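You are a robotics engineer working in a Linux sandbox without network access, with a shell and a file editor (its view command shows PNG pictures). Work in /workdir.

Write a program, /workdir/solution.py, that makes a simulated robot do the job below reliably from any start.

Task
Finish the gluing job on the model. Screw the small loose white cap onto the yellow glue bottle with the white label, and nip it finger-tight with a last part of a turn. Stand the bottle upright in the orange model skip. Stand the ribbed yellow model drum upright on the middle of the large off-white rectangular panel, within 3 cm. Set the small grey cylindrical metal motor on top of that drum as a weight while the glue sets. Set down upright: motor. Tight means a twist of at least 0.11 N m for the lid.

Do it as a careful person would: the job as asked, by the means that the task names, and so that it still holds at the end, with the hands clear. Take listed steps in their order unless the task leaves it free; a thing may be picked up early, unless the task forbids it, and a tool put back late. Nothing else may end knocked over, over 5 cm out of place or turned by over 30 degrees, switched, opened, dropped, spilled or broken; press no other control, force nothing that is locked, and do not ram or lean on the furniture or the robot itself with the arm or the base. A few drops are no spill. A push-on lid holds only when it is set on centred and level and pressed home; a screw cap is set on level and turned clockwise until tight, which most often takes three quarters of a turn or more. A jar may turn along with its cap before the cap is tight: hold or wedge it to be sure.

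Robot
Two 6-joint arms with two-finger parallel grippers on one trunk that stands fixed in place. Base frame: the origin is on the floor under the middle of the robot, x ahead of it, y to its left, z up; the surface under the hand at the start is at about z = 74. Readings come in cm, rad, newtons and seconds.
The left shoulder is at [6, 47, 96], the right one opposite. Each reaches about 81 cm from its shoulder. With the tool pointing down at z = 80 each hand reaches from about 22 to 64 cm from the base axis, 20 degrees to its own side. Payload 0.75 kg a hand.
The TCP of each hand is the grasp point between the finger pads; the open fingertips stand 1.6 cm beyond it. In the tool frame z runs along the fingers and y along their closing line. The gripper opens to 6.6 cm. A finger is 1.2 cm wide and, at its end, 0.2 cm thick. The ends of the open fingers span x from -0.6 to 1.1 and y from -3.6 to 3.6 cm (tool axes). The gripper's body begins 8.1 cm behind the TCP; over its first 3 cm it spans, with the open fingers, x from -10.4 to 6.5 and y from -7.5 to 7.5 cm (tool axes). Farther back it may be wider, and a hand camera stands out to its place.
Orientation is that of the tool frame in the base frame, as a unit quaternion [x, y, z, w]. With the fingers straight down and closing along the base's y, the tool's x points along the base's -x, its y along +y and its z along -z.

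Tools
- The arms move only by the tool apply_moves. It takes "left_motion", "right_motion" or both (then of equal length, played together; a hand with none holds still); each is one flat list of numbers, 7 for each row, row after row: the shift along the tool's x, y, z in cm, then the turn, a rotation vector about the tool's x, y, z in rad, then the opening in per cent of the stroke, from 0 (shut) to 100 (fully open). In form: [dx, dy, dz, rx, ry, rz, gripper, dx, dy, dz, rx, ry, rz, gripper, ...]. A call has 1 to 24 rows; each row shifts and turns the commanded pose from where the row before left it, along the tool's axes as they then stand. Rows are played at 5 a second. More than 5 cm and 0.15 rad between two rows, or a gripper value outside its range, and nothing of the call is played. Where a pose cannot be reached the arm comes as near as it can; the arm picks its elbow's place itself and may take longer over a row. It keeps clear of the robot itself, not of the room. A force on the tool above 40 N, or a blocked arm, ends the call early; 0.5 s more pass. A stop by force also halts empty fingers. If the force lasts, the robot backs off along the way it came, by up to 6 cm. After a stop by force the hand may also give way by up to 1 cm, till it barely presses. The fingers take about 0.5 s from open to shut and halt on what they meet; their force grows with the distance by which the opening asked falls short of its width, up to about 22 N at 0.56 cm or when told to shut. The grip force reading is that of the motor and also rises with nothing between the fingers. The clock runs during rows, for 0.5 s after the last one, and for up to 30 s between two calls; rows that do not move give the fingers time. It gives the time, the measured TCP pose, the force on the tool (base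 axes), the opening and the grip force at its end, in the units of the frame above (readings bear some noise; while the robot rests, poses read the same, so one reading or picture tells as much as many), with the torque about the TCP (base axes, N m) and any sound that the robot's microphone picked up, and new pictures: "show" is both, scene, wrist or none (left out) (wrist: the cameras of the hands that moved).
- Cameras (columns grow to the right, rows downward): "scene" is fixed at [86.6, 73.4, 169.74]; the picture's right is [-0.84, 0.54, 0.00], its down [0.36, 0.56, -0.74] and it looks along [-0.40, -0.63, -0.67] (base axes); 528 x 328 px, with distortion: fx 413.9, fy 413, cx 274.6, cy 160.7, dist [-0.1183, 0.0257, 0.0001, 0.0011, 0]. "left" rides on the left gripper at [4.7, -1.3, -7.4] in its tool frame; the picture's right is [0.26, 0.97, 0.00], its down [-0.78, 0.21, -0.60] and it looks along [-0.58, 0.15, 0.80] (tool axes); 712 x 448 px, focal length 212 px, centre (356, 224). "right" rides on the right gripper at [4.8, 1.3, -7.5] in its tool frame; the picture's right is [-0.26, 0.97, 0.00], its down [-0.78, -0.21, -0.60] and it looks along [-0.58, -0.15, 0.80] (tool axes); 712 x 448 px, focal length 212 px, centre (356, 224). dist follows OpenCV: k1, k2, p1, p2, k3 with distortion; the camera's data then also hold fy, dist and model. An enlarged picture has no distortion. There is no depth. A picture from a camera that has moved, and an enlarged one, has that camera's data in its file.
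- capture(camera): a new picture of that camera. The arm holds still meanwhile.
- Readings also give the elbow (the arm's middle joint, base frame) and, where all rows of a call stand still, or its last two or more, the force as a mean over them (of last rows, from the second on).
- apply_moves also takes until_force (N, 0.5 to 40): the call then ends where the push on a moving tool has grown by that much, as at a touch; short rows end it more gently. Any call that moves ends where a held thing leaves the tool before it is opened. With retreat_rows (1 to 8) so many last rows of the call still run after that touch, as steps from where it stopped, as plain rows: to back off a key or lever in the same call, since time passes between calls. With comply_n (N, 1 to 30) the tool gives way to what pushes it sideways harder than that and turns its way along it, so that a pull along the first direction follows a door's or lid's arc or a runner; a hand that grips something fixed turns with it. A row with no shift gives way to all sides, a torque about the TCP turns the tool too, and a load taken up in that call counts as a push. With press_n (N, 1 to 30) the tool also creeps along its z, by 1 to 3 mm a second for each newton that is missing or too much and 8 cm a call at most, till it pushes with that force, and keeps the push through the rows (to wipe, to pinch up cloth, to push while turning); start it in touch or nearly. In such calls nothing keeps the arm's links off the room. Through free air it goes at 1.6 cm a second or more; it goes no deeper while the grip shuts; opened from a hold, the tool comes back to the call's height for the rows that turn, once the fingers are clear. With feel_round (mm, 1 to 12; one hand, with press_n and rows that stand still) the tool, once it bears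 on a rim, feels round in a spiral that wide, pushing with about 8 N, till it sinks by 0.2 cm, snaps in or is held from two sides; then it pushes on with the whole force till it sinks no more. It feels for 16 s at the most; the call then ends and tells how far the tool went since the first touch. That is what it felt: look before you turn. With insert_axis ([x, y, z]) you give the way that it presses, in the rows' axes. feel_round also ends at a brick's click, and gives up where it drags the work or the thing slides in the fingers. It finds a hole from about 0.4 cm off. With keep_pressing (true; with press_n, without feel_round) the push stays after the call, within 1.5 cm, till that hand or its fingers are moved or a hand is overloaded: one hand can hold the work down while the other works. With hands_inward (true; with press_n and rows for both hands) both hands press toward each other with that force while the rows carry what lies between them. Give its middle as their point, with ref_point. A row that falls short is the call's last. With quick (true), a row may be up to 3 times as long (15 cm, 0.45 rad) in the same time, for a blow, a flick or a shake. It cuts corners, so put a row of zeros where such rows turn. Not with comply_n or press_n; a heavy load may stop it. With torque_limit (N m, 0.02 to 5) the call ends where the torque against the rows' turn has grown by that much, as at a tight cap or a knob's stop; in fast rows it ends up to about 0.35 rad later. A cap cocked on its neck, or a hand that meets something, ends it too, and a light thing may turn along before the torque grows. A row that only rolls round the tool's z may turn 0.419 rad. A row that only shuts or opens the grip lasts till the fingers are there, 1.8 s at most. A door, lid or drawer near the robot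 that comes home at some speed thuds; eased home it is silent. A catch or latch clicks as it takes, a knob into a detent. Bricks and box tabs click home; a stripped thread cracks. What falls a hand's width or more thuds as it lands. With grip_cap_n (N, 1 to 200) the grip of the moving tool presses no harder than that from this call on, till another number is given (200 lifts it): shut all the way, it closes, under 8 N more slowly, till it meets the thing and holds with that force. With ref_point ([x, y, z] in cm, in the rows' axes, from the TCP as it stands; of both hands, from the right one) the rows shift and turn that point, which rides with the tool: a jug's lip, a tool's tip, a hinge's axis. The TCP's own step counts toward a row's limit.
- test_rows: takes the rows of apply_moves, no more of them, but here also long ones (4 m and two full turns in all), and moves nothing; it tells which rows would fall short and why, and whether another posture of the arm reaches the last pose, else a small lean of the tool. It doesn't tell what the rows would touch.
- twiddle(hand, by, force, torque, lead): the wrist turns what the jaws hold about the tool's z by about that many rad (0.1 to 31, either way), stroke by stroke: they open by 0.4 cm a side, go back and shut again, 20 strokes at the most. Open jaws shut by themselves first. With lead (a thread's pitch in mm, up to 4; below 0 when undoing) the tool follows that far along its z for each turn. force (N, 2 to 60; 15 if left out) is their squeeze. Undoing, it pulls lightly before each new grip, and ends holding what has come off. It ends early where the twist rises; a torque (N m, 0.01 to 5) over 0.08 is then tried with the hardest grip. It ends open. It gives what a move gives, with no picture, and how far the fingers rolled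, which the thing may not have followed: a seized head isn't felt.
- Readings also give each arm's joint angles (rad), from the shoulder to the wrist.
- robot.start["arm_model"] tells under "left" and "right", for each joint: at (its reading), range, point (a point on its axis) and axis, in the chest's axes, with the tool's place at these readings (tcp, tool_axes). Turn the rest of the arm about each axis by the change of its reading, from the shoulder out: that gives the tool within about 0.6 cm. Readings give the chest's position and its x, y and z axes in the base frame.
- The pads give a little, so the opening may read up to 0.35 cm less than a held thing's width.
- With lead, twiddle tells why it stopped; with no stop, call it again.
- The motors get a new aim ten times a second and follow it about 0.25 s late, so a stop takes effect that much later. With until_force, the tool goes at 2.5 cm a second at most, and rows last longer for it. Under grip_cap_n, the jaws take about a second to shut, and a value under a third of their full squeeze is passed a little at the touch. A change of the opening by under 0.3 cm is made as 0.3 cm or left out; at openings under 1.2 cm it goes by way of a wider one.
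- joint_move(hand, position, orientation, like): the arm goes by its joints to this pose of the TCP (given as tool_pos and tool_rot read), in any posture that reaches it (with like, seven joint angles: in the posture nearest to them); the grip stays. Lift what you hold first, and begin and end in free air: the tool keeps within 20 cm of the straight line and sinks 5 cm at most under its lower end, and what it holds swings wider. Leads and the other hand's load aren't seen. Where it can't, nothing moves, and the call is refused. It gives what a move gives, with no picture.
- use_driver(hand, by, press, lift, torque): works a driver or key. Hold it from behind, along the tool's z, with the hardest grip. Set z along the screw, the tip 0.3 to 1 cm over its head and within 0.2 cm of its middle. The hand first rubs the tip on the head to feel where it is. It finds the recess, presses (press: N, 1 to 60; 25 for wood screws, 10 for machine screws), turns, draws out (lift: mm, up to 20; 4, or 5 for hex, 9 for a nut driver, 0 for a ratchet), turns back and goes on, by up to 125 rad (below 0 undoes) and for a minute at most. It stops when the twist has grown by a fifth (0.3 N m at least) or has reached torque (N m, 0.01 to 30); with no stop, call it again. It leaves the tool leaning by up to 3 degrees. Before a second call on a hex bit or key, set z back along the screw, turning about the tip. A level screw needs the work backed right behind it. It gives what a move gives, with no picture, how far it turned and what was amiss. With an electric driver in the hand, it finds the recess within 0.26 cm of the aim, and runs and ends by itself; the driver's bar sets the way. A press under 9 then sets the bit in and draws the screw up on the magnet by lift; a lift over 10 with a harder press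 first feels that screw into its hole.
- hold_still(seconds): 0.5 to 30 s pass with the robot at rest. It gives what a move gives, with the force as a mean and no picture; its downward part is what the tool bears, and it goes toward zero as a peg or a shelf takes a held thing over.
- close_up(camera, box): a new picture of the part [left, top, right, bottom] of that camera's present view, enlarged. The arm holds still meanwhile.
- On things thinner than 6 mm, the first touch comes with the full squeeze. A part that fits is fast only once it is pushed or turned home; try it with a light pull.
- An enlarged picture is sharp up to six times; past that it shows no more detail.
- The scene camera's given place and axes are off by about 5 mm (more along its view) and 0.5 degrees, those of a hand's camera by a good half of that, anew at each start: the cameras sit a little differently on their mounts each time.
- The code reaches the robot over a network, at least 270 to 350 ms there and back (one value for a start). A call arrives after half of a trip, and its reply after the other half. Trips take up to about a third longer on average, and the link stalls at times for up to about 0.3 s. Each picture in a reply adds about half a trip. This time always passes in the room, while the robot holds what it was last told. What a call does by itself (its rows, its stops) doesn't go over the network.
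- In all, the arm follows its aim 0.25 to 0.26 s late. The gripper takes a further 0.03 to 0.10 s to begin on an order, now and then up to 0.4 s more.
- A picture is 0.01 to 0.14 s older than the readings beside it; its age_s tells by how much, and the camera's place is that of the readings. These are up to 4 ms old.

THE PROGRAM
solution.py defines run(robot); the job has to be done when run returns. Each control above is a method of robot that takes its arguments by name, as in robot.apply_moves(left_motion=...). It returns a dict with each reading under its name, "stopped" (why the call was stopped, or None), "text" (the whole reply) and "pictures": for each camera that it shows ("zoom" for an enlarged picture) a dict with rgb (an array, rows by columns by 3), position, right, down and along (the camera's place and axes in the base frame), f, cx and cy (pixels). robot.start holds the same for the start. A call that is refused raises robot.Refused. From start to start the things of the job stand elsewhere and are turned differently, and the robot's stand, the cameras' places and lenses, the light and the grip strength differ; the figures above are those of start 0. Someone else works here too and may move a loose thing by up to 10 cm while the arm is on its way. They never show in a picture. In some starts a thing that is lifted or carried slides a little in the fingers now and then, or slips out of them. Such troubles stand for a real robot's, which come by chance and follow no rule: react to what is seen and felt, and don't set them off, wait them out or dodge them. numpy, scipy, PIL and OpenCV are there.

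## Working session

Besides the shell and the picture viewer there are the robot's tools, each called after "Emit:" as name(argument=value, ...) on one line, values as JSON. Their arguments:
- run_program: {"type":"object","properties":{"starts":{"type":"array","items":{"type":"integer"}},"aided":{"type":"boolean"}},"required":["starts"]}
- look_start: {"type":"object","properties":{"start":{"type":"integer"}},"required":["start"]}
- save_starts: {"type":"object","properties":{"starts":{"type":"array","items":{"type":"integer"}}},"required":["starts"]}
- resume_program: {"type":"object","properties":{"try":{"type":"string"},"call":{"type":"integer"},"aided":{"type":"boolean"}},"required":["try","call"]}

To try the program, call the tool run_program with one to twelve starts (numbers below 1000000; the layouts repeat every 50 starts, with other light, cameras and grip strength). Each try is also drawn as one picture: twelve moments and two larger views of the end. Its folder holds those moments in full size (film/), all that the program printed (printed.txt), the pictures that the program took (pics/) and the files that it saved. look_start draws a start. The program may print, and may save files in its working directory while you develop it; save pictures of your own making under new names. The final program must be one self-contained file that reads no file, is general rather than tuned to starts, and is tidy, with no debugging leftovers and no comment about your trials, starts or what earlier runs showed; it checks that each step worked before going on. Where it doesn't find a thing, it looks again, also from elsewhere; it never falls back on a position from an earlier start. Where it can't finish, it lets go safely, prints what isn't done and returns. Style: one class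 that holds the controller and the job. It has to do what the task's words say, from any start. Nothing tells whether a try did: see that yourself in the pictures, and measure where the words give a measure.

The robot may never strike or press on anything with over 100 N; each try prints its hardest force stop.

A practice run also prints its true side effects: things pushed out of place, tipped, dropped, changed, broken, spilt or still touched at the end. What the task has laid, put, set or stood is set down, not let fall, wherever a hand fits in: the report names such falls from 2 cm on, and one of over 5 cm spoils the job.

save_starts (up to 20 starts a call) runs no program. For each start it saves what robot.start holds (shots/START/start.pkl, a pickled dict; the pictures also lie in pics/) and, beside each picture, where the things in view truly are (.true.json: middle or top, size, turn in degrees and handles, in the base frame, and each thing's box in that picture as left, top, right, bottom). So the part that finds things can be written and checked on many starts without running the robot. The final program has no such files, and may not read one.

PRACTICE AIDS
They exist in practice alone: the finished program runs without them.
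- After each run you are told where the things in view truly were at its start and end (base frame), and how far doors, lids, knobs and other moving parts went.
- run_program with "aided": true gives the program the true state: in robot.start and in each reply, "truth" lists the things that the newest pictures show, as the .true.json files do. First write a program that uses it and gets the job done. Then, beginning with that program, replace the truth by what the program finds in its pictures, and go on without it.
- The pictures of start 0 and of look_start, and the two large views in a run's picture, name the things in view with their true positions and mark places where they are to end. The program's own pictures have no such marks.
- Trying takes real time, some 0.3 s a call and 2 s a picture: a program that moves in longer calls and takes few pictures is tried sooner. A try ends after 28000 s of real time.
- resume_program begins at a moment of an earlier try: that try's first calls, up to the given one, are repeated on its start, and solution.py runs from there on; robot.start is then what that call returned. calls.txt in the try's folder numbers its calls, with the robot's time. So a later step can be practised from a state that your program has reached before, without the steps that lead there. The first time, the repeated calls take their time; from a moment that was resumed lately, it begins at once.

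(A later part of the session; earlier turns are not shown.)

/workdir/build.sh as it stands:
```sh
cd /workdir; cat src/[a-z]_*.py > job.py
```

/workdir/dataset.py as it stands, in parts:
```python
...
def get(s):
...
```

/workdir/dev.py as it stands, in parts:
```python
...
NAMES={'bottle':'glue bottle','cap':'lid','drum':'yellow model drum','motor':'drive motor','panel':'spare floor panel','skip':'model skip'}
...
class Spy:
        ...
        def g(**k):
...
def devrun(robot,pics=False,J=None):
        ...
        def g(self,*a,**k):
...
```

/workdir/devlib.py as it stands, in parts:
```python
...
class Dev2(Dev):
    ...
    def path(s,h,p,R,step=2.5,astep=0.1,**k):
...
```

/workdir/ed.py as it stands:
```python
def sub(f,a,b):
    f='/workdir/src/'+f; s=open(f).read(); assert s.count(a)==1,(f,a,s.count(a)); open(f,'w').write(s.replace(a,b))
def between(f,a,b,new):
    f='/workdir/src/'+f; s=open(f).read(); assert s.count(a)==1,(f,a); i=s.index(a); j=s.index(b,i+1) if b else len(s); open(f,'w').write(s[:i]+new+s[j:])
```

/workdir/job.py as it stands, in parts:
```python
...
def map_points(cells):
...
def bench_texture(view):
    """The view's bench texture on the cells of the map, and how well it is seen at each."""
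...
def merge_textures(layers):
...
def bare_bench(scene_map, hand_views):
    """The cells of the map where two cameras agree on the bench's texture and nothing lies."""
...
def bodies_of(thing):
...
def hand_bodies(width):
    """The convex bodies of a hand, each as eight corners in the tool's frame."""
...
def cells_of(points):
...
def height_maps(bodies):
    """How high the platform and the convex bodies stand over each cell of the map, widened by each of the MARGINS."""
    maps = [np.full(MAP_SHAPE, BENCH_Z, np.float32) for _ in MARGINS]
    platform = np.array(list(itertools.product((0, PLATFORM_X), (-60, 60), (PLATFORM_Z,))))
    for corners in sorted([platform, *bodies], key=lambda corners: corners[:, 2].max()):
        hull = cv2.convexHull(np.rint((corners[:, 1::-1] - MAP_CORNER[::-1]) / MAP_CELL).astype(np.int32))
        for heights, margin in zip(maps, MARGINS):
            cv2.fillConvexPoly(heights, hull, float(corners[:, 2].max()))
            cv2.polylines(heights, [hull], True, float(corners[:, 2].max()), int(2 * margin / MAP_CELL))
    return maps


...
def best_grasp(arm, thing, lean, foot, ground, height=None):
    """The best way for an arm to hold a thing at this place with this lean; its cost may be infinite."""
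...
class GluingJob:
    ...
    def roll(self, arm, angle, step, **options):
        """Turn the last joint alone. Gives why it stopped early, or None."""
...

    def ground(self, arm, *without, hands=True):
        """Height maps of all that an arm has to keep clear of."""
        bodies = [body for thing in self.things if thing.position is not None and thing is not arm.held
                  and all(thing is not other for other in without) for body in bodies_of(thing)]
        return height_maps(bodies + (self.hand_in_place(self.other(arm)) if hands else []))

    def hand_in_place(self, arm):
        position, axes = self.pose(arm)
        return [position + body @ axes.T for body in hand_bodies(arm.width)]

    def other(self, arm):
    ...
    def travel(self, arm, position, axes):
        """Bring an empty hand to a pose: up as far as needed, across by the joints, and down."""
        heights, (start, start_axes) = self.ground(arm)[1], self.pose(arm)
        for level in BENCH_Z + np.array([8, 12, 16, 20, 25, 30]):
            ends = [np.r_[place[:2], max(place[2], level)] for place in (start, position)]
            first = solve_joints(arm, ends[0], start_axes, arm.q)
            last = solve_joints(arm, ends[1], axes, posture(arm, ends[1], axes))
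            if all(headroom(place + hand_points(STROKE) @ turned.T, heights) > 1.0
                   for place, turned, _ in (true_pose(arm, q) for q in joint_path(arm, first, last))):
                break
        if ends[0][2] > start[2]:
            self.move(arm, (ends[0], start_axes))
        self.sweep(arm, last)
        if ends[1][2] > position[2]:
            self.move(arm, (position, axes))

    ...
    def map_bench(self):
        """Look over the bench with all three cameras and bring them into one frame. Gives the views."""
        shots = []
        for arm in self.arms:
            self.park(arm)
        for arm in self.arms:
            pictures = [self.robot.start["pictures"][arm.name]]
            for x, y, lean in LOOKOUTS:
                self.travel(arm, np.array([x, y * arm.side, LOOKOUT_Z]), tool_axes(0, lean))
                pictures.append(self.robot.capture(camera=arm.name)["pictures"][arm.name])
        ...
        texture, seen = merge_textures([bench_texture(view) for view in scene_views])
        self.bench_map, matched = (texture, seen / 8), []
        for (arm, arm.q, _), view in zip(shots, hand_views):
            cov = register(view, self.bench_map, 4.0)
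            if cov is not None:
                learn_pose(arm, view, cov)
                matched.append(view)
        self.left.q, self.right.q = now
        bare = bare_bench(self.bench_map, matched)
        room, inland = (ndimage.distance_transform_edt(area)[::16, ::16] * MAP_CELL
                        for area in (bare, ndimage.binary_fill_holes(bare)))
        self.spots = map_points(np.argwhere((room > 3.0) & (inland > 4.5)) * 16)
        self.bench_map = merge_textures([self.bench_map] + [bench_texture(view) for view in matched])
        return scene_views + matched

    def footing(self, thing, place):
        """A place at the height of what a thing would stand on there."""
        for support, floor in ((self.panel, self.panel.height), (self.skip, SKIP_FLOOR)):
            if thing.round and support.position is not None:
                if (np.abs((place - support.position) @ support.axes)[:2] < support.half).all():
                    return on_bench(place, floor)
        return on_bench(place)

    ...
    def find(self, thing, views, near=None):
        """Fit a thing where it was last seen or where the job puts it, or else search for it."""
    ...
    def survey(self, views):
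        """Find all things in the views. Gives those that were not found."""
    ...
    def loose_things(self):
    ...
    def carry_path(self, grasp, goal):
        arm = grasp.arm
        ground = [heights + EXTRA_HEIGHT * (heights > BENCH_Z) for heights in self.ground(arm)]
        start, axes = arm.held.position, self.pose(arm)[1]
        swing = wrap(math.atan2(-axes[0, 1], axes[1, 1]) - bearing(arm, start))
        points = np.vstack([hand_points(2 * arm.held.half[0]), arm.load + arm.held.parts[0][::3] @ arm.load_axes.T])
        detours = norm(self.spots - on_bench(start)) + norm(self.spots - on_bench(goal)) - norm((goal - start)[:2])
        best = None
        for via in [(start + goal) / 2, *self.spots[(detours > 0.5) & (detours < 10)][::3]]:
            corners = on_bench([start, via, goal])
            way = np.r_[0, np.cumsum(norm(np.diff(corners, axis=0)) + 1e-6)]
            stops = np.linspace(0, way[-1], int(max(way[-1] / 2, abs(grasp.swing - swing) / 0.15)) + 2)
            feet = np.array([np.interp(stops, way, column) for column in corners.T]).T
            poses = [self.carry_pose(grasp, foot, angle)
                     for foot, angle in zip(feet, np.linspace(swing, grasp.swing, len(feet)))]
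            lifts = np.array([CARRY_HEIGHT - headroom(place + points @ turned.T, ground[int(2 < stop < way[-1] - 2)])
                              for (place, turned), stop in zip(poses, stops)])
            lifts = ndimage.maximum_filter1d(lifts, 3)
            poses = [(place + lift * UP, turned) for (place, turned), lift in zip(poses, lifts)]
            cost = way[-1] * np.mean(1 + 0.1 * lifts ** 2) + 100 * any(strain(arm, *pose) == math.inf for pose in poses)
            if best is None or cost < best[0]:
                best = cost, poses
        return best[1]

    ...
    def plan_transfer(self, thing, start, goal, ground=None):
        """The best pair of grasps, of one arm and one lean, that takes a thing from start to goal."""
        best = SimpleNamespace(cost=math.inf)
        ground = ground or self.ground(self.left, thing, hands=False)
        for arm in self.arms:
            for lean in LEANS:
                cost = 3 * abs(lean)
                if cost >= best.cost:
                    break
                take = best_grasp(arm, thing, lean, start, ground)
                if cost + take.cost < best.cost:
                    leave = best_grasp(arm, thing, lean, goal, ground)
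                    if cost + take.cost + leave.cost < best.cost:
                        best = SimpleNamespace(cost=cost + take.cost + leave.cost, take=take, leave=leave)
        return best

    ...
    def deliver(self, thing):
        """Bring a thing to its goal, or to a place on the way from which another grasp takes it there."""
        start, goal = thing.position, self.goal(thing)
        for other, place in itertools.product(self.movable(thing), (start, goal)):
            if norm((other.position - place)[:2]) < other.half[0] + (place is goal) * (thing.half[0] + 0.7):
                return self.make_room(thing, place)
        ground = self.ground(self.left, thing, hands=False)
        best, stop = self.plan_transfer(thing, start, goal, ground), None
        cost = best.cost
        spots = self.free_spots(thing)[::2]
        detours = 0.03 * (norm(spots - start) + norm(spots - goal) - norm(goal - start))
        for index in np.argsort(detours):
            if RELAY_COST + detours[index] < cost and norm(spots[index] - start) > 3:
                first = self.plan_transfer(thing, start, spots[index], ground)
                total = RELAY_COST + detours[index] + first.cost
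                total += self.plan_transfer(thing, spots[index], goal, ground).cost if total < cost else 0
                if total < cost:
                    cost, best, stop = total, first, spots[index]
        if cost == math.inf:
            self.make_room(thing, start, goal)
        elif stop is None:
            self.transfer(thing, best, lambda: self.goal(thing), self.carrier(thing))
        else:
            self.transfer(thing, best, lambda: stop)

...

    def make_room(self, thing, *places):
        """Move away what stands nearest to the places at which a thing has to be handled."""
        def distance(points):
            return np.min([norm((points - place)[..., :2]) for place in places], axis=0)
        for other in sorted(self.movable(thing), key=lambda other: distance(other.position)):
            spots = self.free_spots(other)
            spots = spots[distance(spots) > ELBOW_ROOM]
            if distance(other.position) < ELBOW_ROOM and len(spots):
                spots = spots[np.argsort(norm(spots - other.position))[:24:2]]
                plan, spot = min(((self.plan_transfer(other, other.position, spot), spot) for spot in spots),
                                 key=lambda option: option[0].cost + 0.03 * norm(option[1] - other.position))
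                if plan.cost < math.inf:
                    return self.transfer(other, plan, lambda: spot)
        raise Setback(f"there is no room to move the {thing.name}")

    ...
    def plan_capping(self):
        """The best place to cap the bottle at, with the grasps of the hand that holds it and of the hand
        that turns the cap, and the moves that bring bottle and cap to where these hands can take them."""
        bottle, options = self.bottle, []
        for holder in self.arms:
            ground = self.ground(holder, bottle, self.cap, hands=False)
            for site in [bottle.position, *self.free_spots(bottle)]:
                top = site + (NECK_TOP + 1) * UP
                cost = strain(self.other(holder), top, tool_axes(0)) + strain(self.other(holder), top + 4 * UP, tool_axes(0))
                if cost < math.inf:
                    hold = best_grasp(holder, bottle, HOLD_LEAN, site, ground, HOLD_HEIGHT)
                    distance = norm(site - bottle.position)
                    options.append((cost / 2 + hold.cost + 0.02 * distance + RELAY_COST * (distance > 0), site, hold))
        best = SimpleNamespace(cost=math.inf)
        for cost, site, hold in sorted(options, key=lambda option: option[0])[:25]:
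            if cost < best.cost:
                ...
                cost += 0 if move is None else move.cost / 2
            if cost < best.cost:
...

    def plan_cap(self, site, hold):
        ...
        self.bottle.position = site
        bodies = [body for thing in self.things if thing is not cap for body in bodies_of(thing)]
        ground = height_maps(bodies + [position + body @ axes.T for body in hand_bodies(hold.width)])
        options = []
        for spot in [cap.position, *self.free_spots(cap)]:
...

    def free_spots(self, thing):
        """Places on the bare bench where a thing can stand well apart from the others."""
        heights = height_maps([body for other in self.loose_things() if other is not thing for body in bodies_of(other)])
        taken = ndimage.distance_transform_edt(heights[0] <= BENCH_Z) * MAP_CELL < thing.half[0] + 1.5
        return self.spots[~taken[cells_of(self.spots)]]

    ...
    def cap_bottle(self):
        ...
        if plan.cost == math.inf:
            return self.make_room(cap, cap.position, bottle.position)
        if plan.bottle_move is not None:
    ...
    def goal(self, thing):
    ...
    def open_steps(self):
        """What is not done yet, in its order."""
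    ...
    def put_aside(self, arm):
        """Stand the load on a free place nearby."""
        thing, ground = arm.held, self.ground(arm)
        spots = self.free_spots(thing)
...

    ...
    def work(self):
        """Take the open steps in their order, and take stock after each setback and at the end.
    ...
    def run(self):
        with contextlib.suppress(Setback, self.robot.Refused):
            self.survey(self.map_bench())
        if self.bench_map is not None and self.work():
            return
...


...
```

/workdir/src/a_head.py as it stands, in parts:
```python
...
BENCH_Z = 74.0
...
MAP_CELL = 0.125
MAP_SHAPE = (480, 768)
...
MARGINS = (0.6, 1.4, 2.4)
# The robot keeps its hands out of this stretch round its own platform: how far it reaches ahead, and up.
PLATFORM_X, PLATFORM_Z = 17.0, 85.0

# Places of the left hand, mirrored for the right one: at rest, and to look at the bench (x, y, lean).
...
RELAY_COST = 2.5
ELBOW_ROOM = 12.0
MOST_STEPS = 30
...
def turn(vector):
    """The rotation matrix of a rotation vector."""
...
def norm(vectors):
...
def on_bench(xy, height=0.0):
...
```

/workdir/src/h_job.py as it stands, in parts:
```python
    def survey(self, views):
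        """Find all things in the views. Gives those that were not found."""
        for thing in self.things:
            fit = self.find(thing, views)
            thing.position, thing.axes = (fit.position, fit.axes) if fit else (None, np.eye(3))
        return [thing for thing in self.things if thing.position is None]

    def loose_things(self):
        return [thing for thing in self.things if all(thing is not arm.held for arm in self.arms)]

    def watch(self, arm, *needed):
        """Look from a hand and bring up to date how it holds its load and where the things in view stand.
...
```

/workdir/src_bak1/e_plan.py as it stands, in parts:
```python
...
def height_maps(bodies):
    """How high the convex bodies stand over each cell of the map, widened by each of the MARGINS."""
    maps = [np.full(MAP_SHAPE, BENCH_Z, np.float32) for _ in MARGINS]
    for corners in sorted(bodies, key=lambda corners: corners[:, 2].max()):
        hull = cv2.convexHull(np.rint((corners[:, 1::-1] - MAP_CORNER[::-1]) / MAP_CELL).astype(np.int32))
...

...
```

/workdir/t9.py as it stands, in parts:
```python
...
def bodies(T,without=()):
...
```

```bash
cd /workdir && python3 dataset.py; echo; cat > t22.py <<'EOF'
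"""offline planning of the whole job with ideal execution, one thing moved at random"""
from dataset import *
class Ideal(GluingJob):
    def transfer(s,thing,plan,goal,*n):
        s.log.append('%s %s l%d c%.1f'%(thing.name[0],plan.take.arm.name[0],np.degrees(plan.take.lean),plan.cost)); thing.position=goal().copy()
    def make_room(s,*a): s.log.append('ROOM'); return GluingJob.make_room(s,*a)
    def park(s,a): pass
    def hold_bottle(s,g):
        s.log.append('HOLD %s %s sw%d c%.1f'%(g.arm.name[0],s.bottle.position[:2].round(),np.degrees(g.swing),g.cost))
        s.capped,s.things=True,s.things[:-1]; s.bottle.height=10.1; raise StopIteration
def run1(s,seed):
    J,views,T=get(s); J.__class__=Ideal; J.log=[]; J.capped=False
    for t in J.things:
        x=T[NAMES[t.name]]; t.position=on_bench(x['centre']); t.axes=turn([0,0,np.radians(x['yaw'])*(not t.round)])
    if seed:
        rng=np.random.default_rng(seed*1000+int(s)); t=J.things[rng.integers(6)]; home=t.position
        h=height_maps([b for o in J.things if o is not t for b in bodies_of(o)])[0]
        for i in range(200):
            a=rng.uniform(0,6.3); t.position=home+rng.uniform(5,10)*np.array([np.cos(a),np.sin(a),0])
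            pts=np.vstack(bodies_of(t)); pts=np.vstack([pts,(pts+t.position)/2,(pts+pts[::-1])/2,(pts+np.roll(pts,1,0))/2,(pts+np.roll(pts,2,0))/2])
            if (h[cells_of(pts)]<=BENCH_Z).all() and norm(J.spots-t.position).min()<4+3*(not t.round) or i==199: break
        if i==199: t.position=home
        J.log.append('[%s>%s]'%(t.name,t.position[:2].round()))
    t0=time.time()
    for i in range(14):
        if not J.open_steps(): break
        try: J.open_steps()[0][1]()
        except StopIteration: pass
        except Setback as e: J.log.append('FAIL %s'%e); break
    else: J.log.append('FAIL loop')
    print(s,seed,'%.0fs'%(time.time()-t0),' | '.join(J.log),flush=True)
if __name__=='__main__':
    for seed in eval(sys.argv[2]):
        for s in eval(sys.argv[1]):
            try: run1(str(s),seed)
            except (KeyError,FileNotFoundError) as e: print(s,'missing',e)
EOF
(python3 t22.py 'range(0,26,2)' '[0]' > v/p0.txt &  python3 t22.py 'range(1,26,2)' '[0]' > v/p1.txt; wait); cat v/p0.txt v/p1.txt
```

```text
25 12; 24 12; 23 12; 22 12; 21 12; 
0 0 11s b r l0 c0.0 | c l l20 c1.0 | HOLD r [30. -4.] sw14 c0.3 | b r l10 c0.5 | d l l42 c2.5 | m l l0 c0.0
2 0 4s c r l20 c1.1 | HOLD l [ 42. -13.] sw0 c0.4 | b r l0 c0.0 | d l l10 c0.8 | m l l0 c0.4
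4 0 2s b r l0 c0.1 | c r l42 c2.2 | HOLD l [ 42. -14.] sw-14 c2.4 | b r l20 c1.0 | d l l28 c2.2 | m l l0 c0.0
6 0 13s b r l10 c0.5 | c r l20 c1.8 | HOLD l [36. -4.] sw0 c0.0 | b r l10 c0.5 | d l l20 c1.3 | m l l28 c2.1
8 0 7s b l l20 c1.1 | c l l20 c1.5 | HOLD r [38. 14.] sw0 c0.0 | b r l42 c2.2 | d r l20 c1.0 | d l l0 c0.1 | m l l10 c0.6
10 0 11s b r l10 c0.5 | c r l20 c1.1 | HOLD l [36. -4.] sw0 c0.0 | b r l0 c0.3 | d r l0 c0.0 | d l l0 c0.0 | m r l28 c2.4
12 0 5s b r l10 c0.6 | c r l28 c1.5 | HOLD l [34.  0.] sw-14 c0.3 | b r l10 c0.5 | d l l10 c1.1 | m l l20 c1.0
14 0 13s b r l0 c0.0 | c r l20 c2.0 | HOLD l [ 36. -12.] sw0 c0.0 | b r l20 c1.1 | d r l42 c2.8 | m l l28 c1.5
16 0 12s b l l20 c1.1 | c l l10 c0.5 | HOLD r [34. 12.] sw0 c0.0 | b r l28 c1.5 | d l l35 c2.2 | m l l10 c0.7
18 0 20s b r l0 c0.1 | c l l28 c2.5 | HOLD l [40. -6.] sw0 c0.0 | b r l10 c0.5 | d r l0 c0.0 | d l l0 c0.0 | m r l35 c2.3
20 0 5s b r l0 c0.0 | HOLD l [32.  2.] sw-14 c0.3 | b r l0 c0.0 | d r l20 c1.2 | m l l10 c0.5
22 0 11s b r l20 c1.1 | c l l20 c1.0 | HOLD r [34.  8.] sw0 c0.4 | b r l20 c1.0 | d l l28 c2.2 | m l l20 c1.0
24 0 18s b r l0 c0.0 | c r l20 c1.5 | HOLD l [30. -4.] sw-14 c0.3 | b r l0 c0.0 | d r l0 c0.0 | d l l0 c0.0 | m l l0 c1.7
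1 0 12s b r l0 c0.1 | c l l35 c2.3 | HOLD l [30.  2.] sw-14 c0.3 | b r l10 c0.6 | d l l28 c2.1 | m l l35 c2.4
3 0 15s b r l0 c0.0 | c r l28 c1.9 | HOLD l [ 36. -10.] sw0 c0.0 | b r l0 c0.0 | d r l0 c0.0 | d l l0 c0.0 | m l l0 c0.0
5 0 8s b r l0 c0.0 | c r l20 c1.5 | HOLD l [ 32. -20.] sw0 c2.1 | b r l0 c0.5 | d r l10 c0.6 | d l l0 c0.0 | m l l10 c0.5
7 0 3s c r l10 c1.5 | HOLD l [ 43. -12.] sw-14 c0.9 | b r l0 c0.1 | d l l28 c2.0 | m l l0 c0.0
9 0 13s b l l10 c0.5 | c l l10 c0.5 | HOLD r [38.  2.] sw29 c1.1 | b r l20 c1.4 | d l l20 c1.6 | m l l0 c0.0
11 0 13s b r l0 c0.0 | c r l20 c2.5 | HOLD l [32. -2.] sw-14 c0.3 | b r l10 c0.5 | d l l20 c1.8 | m l l20 c1.0
13 0 14s b r l20 c1.1 | c l l20 c2.5 | HOLD r [40.  4.] sw0 c0.0 | b r l20 c1.3 | d r l0 c0.2 | d l l0 c0.0 | m l l10 c0.5
15 0 13s b r l10 c0.9 | c l l20 c1.2 | HOLD r [38.  2.] sw0 c0.0 | b r l28 c1.6 | d l l28 c2.0 | m l l28 c1.5
17 0 13s b r l10 c0.5 | c r l20 c2.2 | HOLD l [40. -6.] sw0 c0.0 | b r l10 c0.9 | d r l42 c2.4 | m l l28 c1.5
19 0 7s b l l10 c0.7 | c l l10 c1.2 | HOLD r [44. 16.] sw0 c0.4 | b l l0 c0.0 | b r l10 c0.5 | d l l10 c0.5 | m l l0 c0.0
21 0 16s b l l0 c0.0 | c l l10 c0.9 | HOLD r [44. 12.] sw0 c0.0 | b l l0 c0.0 | b r l0 c0.0 | d r l0 c0.0 | d l l0 c0.0 | m l l10 c1.1
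23 0 9s c l l20 c1.4 | HOLD r [41.  3.] sw14 c0.7 | b r l28 c1.6 | d r l0 c0.0 | d l l10 c0.6 | m l l0 c0.0
25 0 4s ROOM | d r l0 c0.0 | b r l10 c0.7 | c r l35 c3.0 | HOLD l [ 48. -12.] sw-14 c1.2 | b r l20 c1.2 | d l l42 c2.6 | m l l0 c0.0
```

```bash
cd /workdir && (timeout 570 python3 t22.py 'range(0,26,2)' '[1,2,3]' > v/p0.txt & timeout 570 python3 t22.py 'range(1,26,2)' '[1,2,3]' > v/p1.txt; wait); cat v/p0.txt v/p1.txt | wc -l; grep -h 'FAIL\|ROOM\| l-' v/p0.txt v/p1.txt; cat runs/032_start15/printed.txt | head -5; grep -n 'truth.*motor' runs/032_start15/log.txt | tail -8
```

```text
78
4 1 0s [motor>[33. -2.]] | ROOM | FAIL there is no room to move the cap
25 1 2s [motor>[35.  6.]] | ROOM | d r l0 c0.0 | b r l10 c0.7 | c r l42 c2.6 | HOLD l [ 46. -12.] sw0 c0.1 | b r l20 c1.2 | d l l42 c2.6 | m l l0 c0.0
25 3 1s [cap>[59.  6.]] | ROOM | d r l0 c0.0 | ROOM | FAIL there is no room to move the cap
bottle r l10 c0.8 [51. -8.]>[36.  2.] | cap l l20 c1.2 [54.  6.]>[44. 10.] | set_cap_on@99 | tighten@125 | bottle r l28 c1.5 [36.  2.]>[ 63. -15.] | drum l l28 c2.1 [55.  1.]>[49. 30.] | motor l l28 c1.6 [44. -7.]>[49. 30.] | !! carry @199: the motor has slipped out of the fingers | !! take_stock @238: not found: motor | !! take_stock @272: not found: motor | !! take_stock @306: not found: motor | !! take_stock @340: not found: motor | !! take_stock @374: not found: motor | !! take_stock @408: not found: motor | !! take_stock @442: not found: motor | !! take_stock @476: not found: motor | !! take_stock @510: not found: motor | !! take_stock @544: not found: motor | !! take_stock @578: not found: motor
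open: ['stand the motor on the drum']
166:      truth 192 drive motor [44.3, -6.7, 76.8] > [44.1, -6.5, 77.8] tilt 1
170:      truth 194 drive motor [44.1, -6.5, 77.8] > [43.9, 5.1, 78.0] tilt 1
173:      truth 196 drive motor [43.9, 5.2, 78.0] > [46.2, 15.5, 76.8] tilt 1
177:      truth 198 drive motor [46.2, 15.5, 76.8] > [48.7, 26.8, 80.9] tilt 39
178:      truth 199 drive motor [48.7, 26.8, 80.9] > [51.9, 19.5, 76.2] tilt 101
203:      truth 200 drive motor [51.9, 19.5, 76.2] > [52.6, 18.8, 75.9] tilt 90
```

```bash
cd /workdir && cat > t23.py <<'EOF'
from t22 import *
J,views,T=get(sys.argv[1])
for t in J.things:
    x=T[NAMES[t.name]]; t.position=on_bench(x['centre']); t.axes=turn([0,0,np.radians(x['yaw'])*(not t.round)])
exec(sys.argv[2])
for t in J.things: print(t.name,t.position)
print(len(J.spots),J.spots[:,:2].min(0),J.spots[:,:2].max(0))
for t in J.things[2:]:
    g=J.ground(J.left,t,hands=False)
    print(t.name,len(J.free_spots(t)),[(a.name[0],[round(float(best_grasp(a,t,l,t.position,g).cost),1) for l in LEANS]) for a in J.arms])
im=np.zeros(MAP_SHAPE+(3,),np.uint8); im[...]=np.clip(128+J.bench_map[0]*100,0,255)[...,None]; h=height_maps([b for t in J.things for b in bodies_of(t)])[0]; im[h>BENCH_Z]=(0,0,200)
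for s in J.spots: cv2.circle(im,tuple(int(v) for v in cells_of(s)[::-1]),2,(0,255,0),-1)
cv2.imwrite('v/a.png',im)
EOF
python3 t23.py 4 'J.motor.position=on_bench([33,-2])'
```

```text
panel [35.8 13.9 74. ]
skip [ 58.  -14.5  74. ]
drum [ 34.2 -14.2  74. ]
bottle [44.5 -6.7 74. ]
motor [33. -2. 74.]
cap [49.  7. 74.]
254 [ 30. -40.] [68. 40.]
drum 241 [('l', [inf, inf, inf, inf, inf, 0.5, 0.0, 0.4]), ('r', [0.0, 0.0, 0.0, 0.0, 0.1, 0.4, 0.5, 0.0])]
bottle 244 [('l', [inf, inf, inf, inf, inf, 0.1, 0.0, 0.0]), ('r', [0.1, 0.0, 0.8, 0.0, 1.0, 0.0, 0.1, 0.9])]
motor 249 [('l', [0.0, 0.0, 0.8, 0.0, 1.4, 0.0, 0.3, 0.6]), ('r', [0.0, 0.0, 0.3, 0.0, 0.7, 0.0, 0.7, 0.9])]
cap 248 [('l', [inf, 0.0, inf, 0.0, inf, 0.0, 0.2, 0.6]), ('r', [inf, inf, inf, inf, inf, inf, inf, inf])]
```

View /workdir/v/a.png

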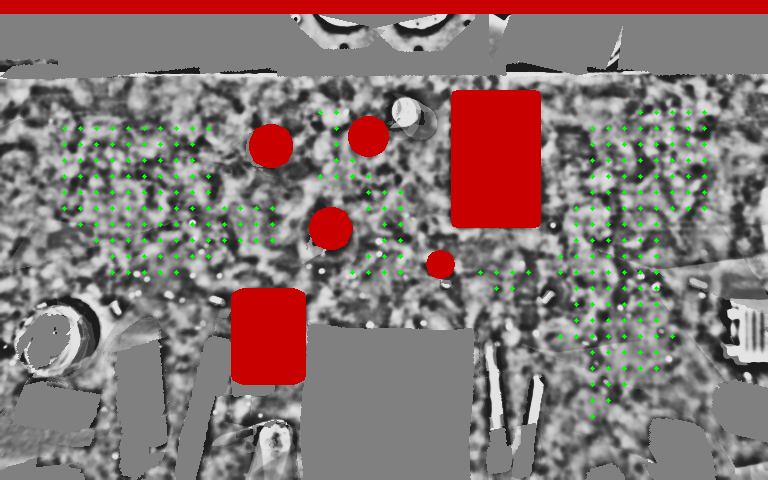

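```bash
cd /workdir && python3 - <<'EOF'
from ed import *
sub('a_head.py','''# The robot keeps its hands out of this stretch round its own platform: how far it reaches ahead, and up.
PLATFORM_X, PLATFORM_Z = 17.0, 85.0
''','''# The corners of the room round its own platform that the robot keeps its hands out of.
PLATFORM = np.array(list(itertools.product((0.0, 17.0), (-60.0, 60.0), (BENCH_Z, 85.0))))
''')
sub('e_plan.py','''    """How high the platform and the convex bodies stand over each cell of the map, widened by each of the MARGINS."""
    maps = [np.full(MAP_SHAPE, BENCH_Z, np.float32) for _ in MARGINS]
    platform = np.array(list(itertools.product((0, PLATFORM_X), (-60, 60), (PLATFORM_Z,))))
    for corners in sorted([platform, *bodies], key=lambda corners: corners[:, 2].max()):''','''    """How high the convex bodies stand over each cell of the map, widened by each of the MARGINS."""
    maps = [np.full(MAP_SHAPE, BENCH_Z, np.float32) for _ in MARGINS]
    for corners in sorted(bodies, key=lambda corners: corners[:, 2].max()):''')
between('g_ctrl.py','    def ground(self','    def hand_in_place','''    def bodies(self, *without):
        """The convex bodies of the things that are not in a hand."""
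        return [body for thing in self.loose_things() if thing.position is not None
                and all(thing is not other for other in without) for body in bodies_of(thing)]

    def ground(self, *without, hand=()):
        """Height maps of all that a hand has to keep clear of, with the bodies of the other hand if given."""
        return height_maps([PLATFORM, *self.bodies(*without), *hand])

    def ground_for(self, arm):
        return self.ground(hand=self.hand_in_place(self.other(arm)))

''')
sub('g_ctrl.py','self.ground(arm)[1]','self.ground_for(arm)[1]')
sub('g_ctrl.py','''        """Look over the bench with all three cameras and bring them into one frame. Gives the views."""''','''        """Look over the bench with all three cameras, bring them into one frame and find the things."""''')
between('g_ctrl.py','        bare = bare_bench(self.bench_map, matched)','    def footing','''        self.survey(scene_views + matched)
        bare = bare_bench(self.bench_map, matched) | (height_maps(self.bodies())[1] > BENCH_Z)
        room, inland = (ndimage.distance_transform_edt(area)[::16, ::16] * MAP_CELL
                        for area in (bare, ndimage.binary_fill_holes(bare)))
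        self.spots = map_points(np.argwhere((room > 3.0) & (inland > 4.5)) * 16)
        self.bench_map = merge_textures([self.bench_map] + [bench_texture(view) for view in matched])

''')
sub('j_main.py','self.survey(self.map_bench())','self.map_bench()')
sub('j_main.py','if self.bench_map is not None and self.work():','if self.spots is not None and self.work():')
sub('j_main.py','arm.held, self.ground(arm)','arm.held, self.ground_for(arm)')
sub('h_job.py','for heights in self.ground(arm)]','for heights in self.ground_for(arm)]')
s=open('src/h_job.py').read().replace('self.ground(self.left, thing, hands=False)','self.ground(thing)'); open('src/h_job.py','w').write(s)
sub('i_cap.py','''        bottle, options = self.bottle, []
        for holder in self.arms:
            ground = self.ground(holder, bottle, self.cap, hands=False)
''','''        bottle, ground, options = self.bottle, self.ground(self.bottle, self.cap), []
        for holder in self.arms:
''')
sub('i_cap.py','''        bodies = [body for thing in self.things if thing is not cap for body in bodies_of(thing)]
        ground = height_maps(bodies + [position + body @ axes.T for body in hand_bodies(hold.width)])
''','''        ground = self.ground(cap, hand=[position + body @ axes.T for body in hand_bodies(hold.width)])
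''')
sub('i_cap.py','''        heights = height_maps([body for other in self.loose_things() if other is not thing for body in bodies_of(other)])
        taken = ndimage.distance_transform_edt(heights[0] <= BENCH_Z) * MAP_CELL < thing.half[0] + 1.5
''','''        taken = ndimage.distance_transform_edt(self.ground(thing)[0] <= BENCH_Z) * MAP_CELL < thing.half[0] + 1.5
''')
sub('i_cap.py','return self.make_room(cap, cap.position, bottle.position)','return self.make_room(cap, 2 * ELBOW_ROOM, cap.position, bottle.position)')
sub('h_job.py','return self.make_room(thing, place)','return self.make_room(thing, ELBOW_ROOM, place)')
sub('h_job.py','self.make_room(thing, start, goal)','self.make_room(thing, ELBOW_ROOM, start, goal)')
sub('h_job.py','def make_room(self, thing, *places):','def make_room(self, thing, room, *places):')
sub('h_job.py','spots[distance(spots) > ELBOW_ROOM]','spots[distance(spots) > room]')
sub('h_job.py','distance(other.position) < ELBOW_ROOM and','distance(other.position) < room and')
sub('a_head.py','ELBOW_ROOM = 12.0','ELBOW_ROOM = 11.0')
EOF
sh build.sh; grep -n 'ground(' job.py; for f in $(grep -l 'has slipped\|has slid' runs/0[23]*/log.txt); do echo $f; grep -B7 '^!!.*\(slipped\|slid\)' $f | grep -v '^saved' | cut -c1-150; done
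```

```text
826:    def ground(self, *without, hand=()):
831:        return self.ground(hand=self.hand_in_place(self.other(arm)))
1166:        ground = ground or self.ground(thing)
1191:        ground = self.ground(thing)
1235:        bottle, ground, options = self.bottle, self.ground(self.bottle, self.cap), []
1262:        ground = self.ground(cap, hand=[position + body @ axes.T for body in hand_bodies(hold.width)])
1280:        taken = ndimage.distance_transform_edt(self.ground(thing)[0] <= BENCH_Z) * MAP_CELL < thing.half[0] + 1.5
runs/032_start15/log.txt
      truth 196 drive motor [43.9, 5.2, 78.0] > [46.2, 15.5, 76.8] tilt 1
  look 46 call 197 left [45.69 15.26 80.32] shift [ 0.03 -0.12 -0.01] 0.2deg
    load motor [ 1.99 -0.02  4.19] d [ 0.21 -0.05  0.31] tilt [-1.   -0.63] z 75.69 true [74.0, 79.7] 1 score 0.61 w 3.5 kept 0.14
      truth 198 yellow model drum [48.8, 30.8, 77.9] > [48.9, 31.9, 78.1] tilt 4
      truth 198 drive motor [46.2, 15.5, 76.8] > [48.7, 26.8, 80.9] tilt 39
      truth 199 drive motor [48.7, 26.8, 80.9] > [51.9, 19.5, 76.2] tilt 101
  look 47 call 199 left [47.92 26.46 87.51] shift [0.04 0.06 0.14] 0.0deg
!! carry @199: the motor has slipped out of the fingers
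```

```bash
cd /workdir && grep -l 'slip' runs/*/printed.txt runs/*/log.txt; for f in $(grep -l 'slip' runs/02[34]*/log.txt runs/030*/log.txt); do echo $f; grep -m1 -B9 'slip' $f | grep -v '^saved' | cut -c1-150; done
```

```text
runs/032_start15/printed.txt
runs/032_start15/log.txt
```

```bash
cd /workdir && grep -h '!!' runs/0[23]*/printed.txt | tr '|' '\n' | grep '!!' | sed 's/@[0-9]*//' | sort | uniq -c | sort -rn | head -30; grep -l 'fingers\|dropped\|left the' runs/0[23]*/printed.txt
```

```text
     10  !! take_stock : not found: skip, bottle 
     10  !! take_stock : not found: motor 
      6  !! hold_bottle : the left arm stopped: out of reach 
      6  !! hold_bottle : the fingers have missed the bottle 
      6  !! carry : the cap does not sit well in the fingers 
      5  !! carry : the panel is not where it was 
      4  !! cap_bottle : there is no room to cap the bottle 
      4  !! cap_bottle : the left arm stopped: out of reach 
      3  !! pick_up : the drum has been moved 
      3  !! pick_up : the cap has been moved 
      2  !! hold_bottle : the left arm stopped: out of reach
      2  !! clear_hands : the left arm stopped: out of reach 
      2  !! carry : the motor does not sit well in the fingers 
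      1 !! cap_bottle : there is no room to cap the bottle 
      1  !! take_stock : not found: skip, bottle
      1  !! take_stock : not found: motor
      1  !! set_cap_on : the panel has been moved 
      1  !! set_cap_on : the bottle is not where it was 
      1  !! pick_up : the panel has been moved 
      1  !! pick_up : the motor is not where it was 
      1  !! pick_up : the drum is not where it was 
      1  !! hold_bottle : the motor has been moved 
      1  !! carry : the right arm stopped: stopped in row 6 (right hand): the held thing left the tool; the commanded pose is now the measured one 
      1  !! carry : the right arm stopped: stopped in row 4 (right hand): the held thing left the tool; the commanded pose is now the measured one 
      1  !! carry : the panel has been moved 
      1  !! carry : the motor has slipped out of the fingers 
      1  !! carry : the left arm stopped: stopped in row 5 (left hand): the held thing left the tool; the commanded pose is now the measured one 
runs/024_start1/printed.txt
runs/024_start2/printed.txt
runs/024_start4/printed.txt
runs/024_start5/printed.txt
runs/024_start8/printed.txt
runs/030_start11/printed.txt
runs/032_start15/printed.txt
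```

```bash
cd /workdir && for f in $(grep -l 'left the tool' runs/0[23]*/log.txt); do echo $f; grep -m1 -B7 -A1 'left the tool' $f | grep -v '^saved' | cut -c1-170; done
```

```text
runs/024_start1/log.txt
  look 8 call 47 right [48.51  2.21 77.15] shift [ 0.05 -0.03  0.  ] 0.3deg
    seen cap [48.57  2.33 74.  ] d [-0.01  0.03] true [49.0, 2.0, 74.8]
      truth 53 lid [48.9, 1.9, 74.8] > [48.8, 1.8, 76.5] tilt 1
  look 9 call 54 right [48.56  2.24 78.87] shift [-0.01  0.    0.09] 0.2deg
    load cap [1.25 0.02 2.84] d [0.11 0.02 0.01] tilt [-0.4   0.68] z 75.78 true [75.8, 77.4] 1 score 0.97 w 2.04
== carry   call 54 t 106.7
      truth 55 lid [48.8, 1.8, 76.6] > [47.6, 1.6, 74.8] tilt 0
      call 55 apply_moves STOP stopped in row 4 (right hand): the held thing left the tool; the commanded pose is now the measured one []
!! carry @55: the right arm stopped: stopped in row 4 (right hand): the held thing left the tool; the commanded pose is now the measured one
runs/024_start4/log.txt
      truth 37 lid [41.7, -1.4, 81.3] > [35.5, -8.1, 79.4] tilt 3
  look 5 call 38 right [35.66 -8.42 81.81] shift [ 0.12 -0.01  0.02] 0.1deg
    load cap [1.91 0.03 2.59] d [ 0.    0.   -0.01] tilt [0.56 0.15] z 78.60 true [78.6, 80.3] 3 score 0.99 w 2.0
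      truth 39 lid [35.5, -8.1, 79.4] > [43.7, -14.6, 78.4] tilt 2
  look 6 call 40 right [ 43.87 -14.78  80.86] shift [-0.04 -0.02  0.07] 0.2deg
    load cap [1.91 0.03 2.58] d [ 0.01  0.   -0.01] tilt [-0.13  0.52] z 77.65 true [77.6, 79.3] 2 score 0.99 w 2.0
      truth 41 lid [43.7, -14.6, 78.5] > [42.9, -18.9, 74.8] tilt 0
      call 41 apply_moves STOP stopped in row 6 (right hand): the held thing left the tool; the commanded pose is now the measured one []
!! carry @41: the right arm stopped: stopped in row 6 (right hand): the held thing left the tool; the commanded pose is now the measured one
runs/030_start11/log.txt
  look 43 call 201 left [44.44 -1.4  79.25] shift [-0.04  0.03 -0.02] 0.1deg
    seen motor [44.46 -1.37 74.  ] d [-0.01  0.01] true [44.4, -1.4, 76.8]
      truth 207 drive motor [44.4, -1.4, 76.8] > [44.3, -1.3, 77.9] tilt 1
  look 44 call 208 left [44.33 -1.27 79.69] shift [ 0.03 -0.03  0.06] 0.1deg
    load motor [1.53 0.02 4.17] d [-0.01  0.02 -0.02] tilt [0.54 0.11] z 75.24 true [75.2, 80.8] 1 score 0.81 w 3.56 kept 0.79
== carry   drum call 208 t 354.0
      truth 209 drive motor [44.3, -1.3, 78.0] > [43.2, 0.7, 76.8] tilt 0
      call 209 apply_moves STOP stopped in row 5 (left hand): the held thing left the tool; the commanded pose is now the measured one []
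!! carry @209: the left arm stopped: stopped in row 5 (left hand): the held thing left the tool; the commanded pose is now the measured one
runs/032_start15/log.txt
  File "/workdir/job.py", line 1020, in measure_load
    raise Setback(f"the {thing.name} has slipped out of the fingers")
job.Setback: the motor has slipped out of the fingers
Setback: the motor has slipped out of the fingers
== clear_hands  call 199 t 350.2
      truth 200 drive motor [51.9, 19.5, 76.2] > [52.6, 18.8, 75.9] tilt 90
      call 201 apply_moves STOP stopped in row 1 (left hand): the held thing left the tool; the commanded pose is now the measured one []
```

```bash
cd /workdir && python3 - <<'EOF'
from ed import *
sub('h_job.py','''        """Find all things in the views. Gives those that were not found."""
        for thing in self.things:
            fit = self.find(thing, views)
            thing.position, thing.axes = (fit.position, fit.axes) if fit else (None, np.eye(3))
        return [thing for thing in self.things if thing.position is None]
''','''        """Find all things in the views. Gives those that were not found."""
        lost = []
        for thing in self.things:
            fit = self.find(thing, views)
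            if fit is None:
                lost.append(thing)
            else:
                thing.position, thing.axes = fit.position, fit.axes
        return lost
''')
EOF
sh build.sh; cat > solution.py <<'EOF'
import sys; sys.path.insert(0,'/workdir')
from dev import *
def run(robot): devrun(robot)
EOF
cp solution.py sol_dev.py; python3 t22.py '[4]' '[0,1]'
```

```text
4 0 2s b r l0 c0.1 | c r l42 c2.2 | HOLD l [ 42. -14.] sw-14 c2.4 | b r l20 c1.0 | d l l28 c2.2 | m l l0 c0.0
4 1 6s [motor>[33. -2.]] | ROOM | m r l0 c0.0 | b r l0 c0.1 | c r l42 c3.2 | HOLD l [38. -6.] sw0 c0.0 | b r l20 c1.0 | d l l28 c2.2 | m r l35 c2.9
```

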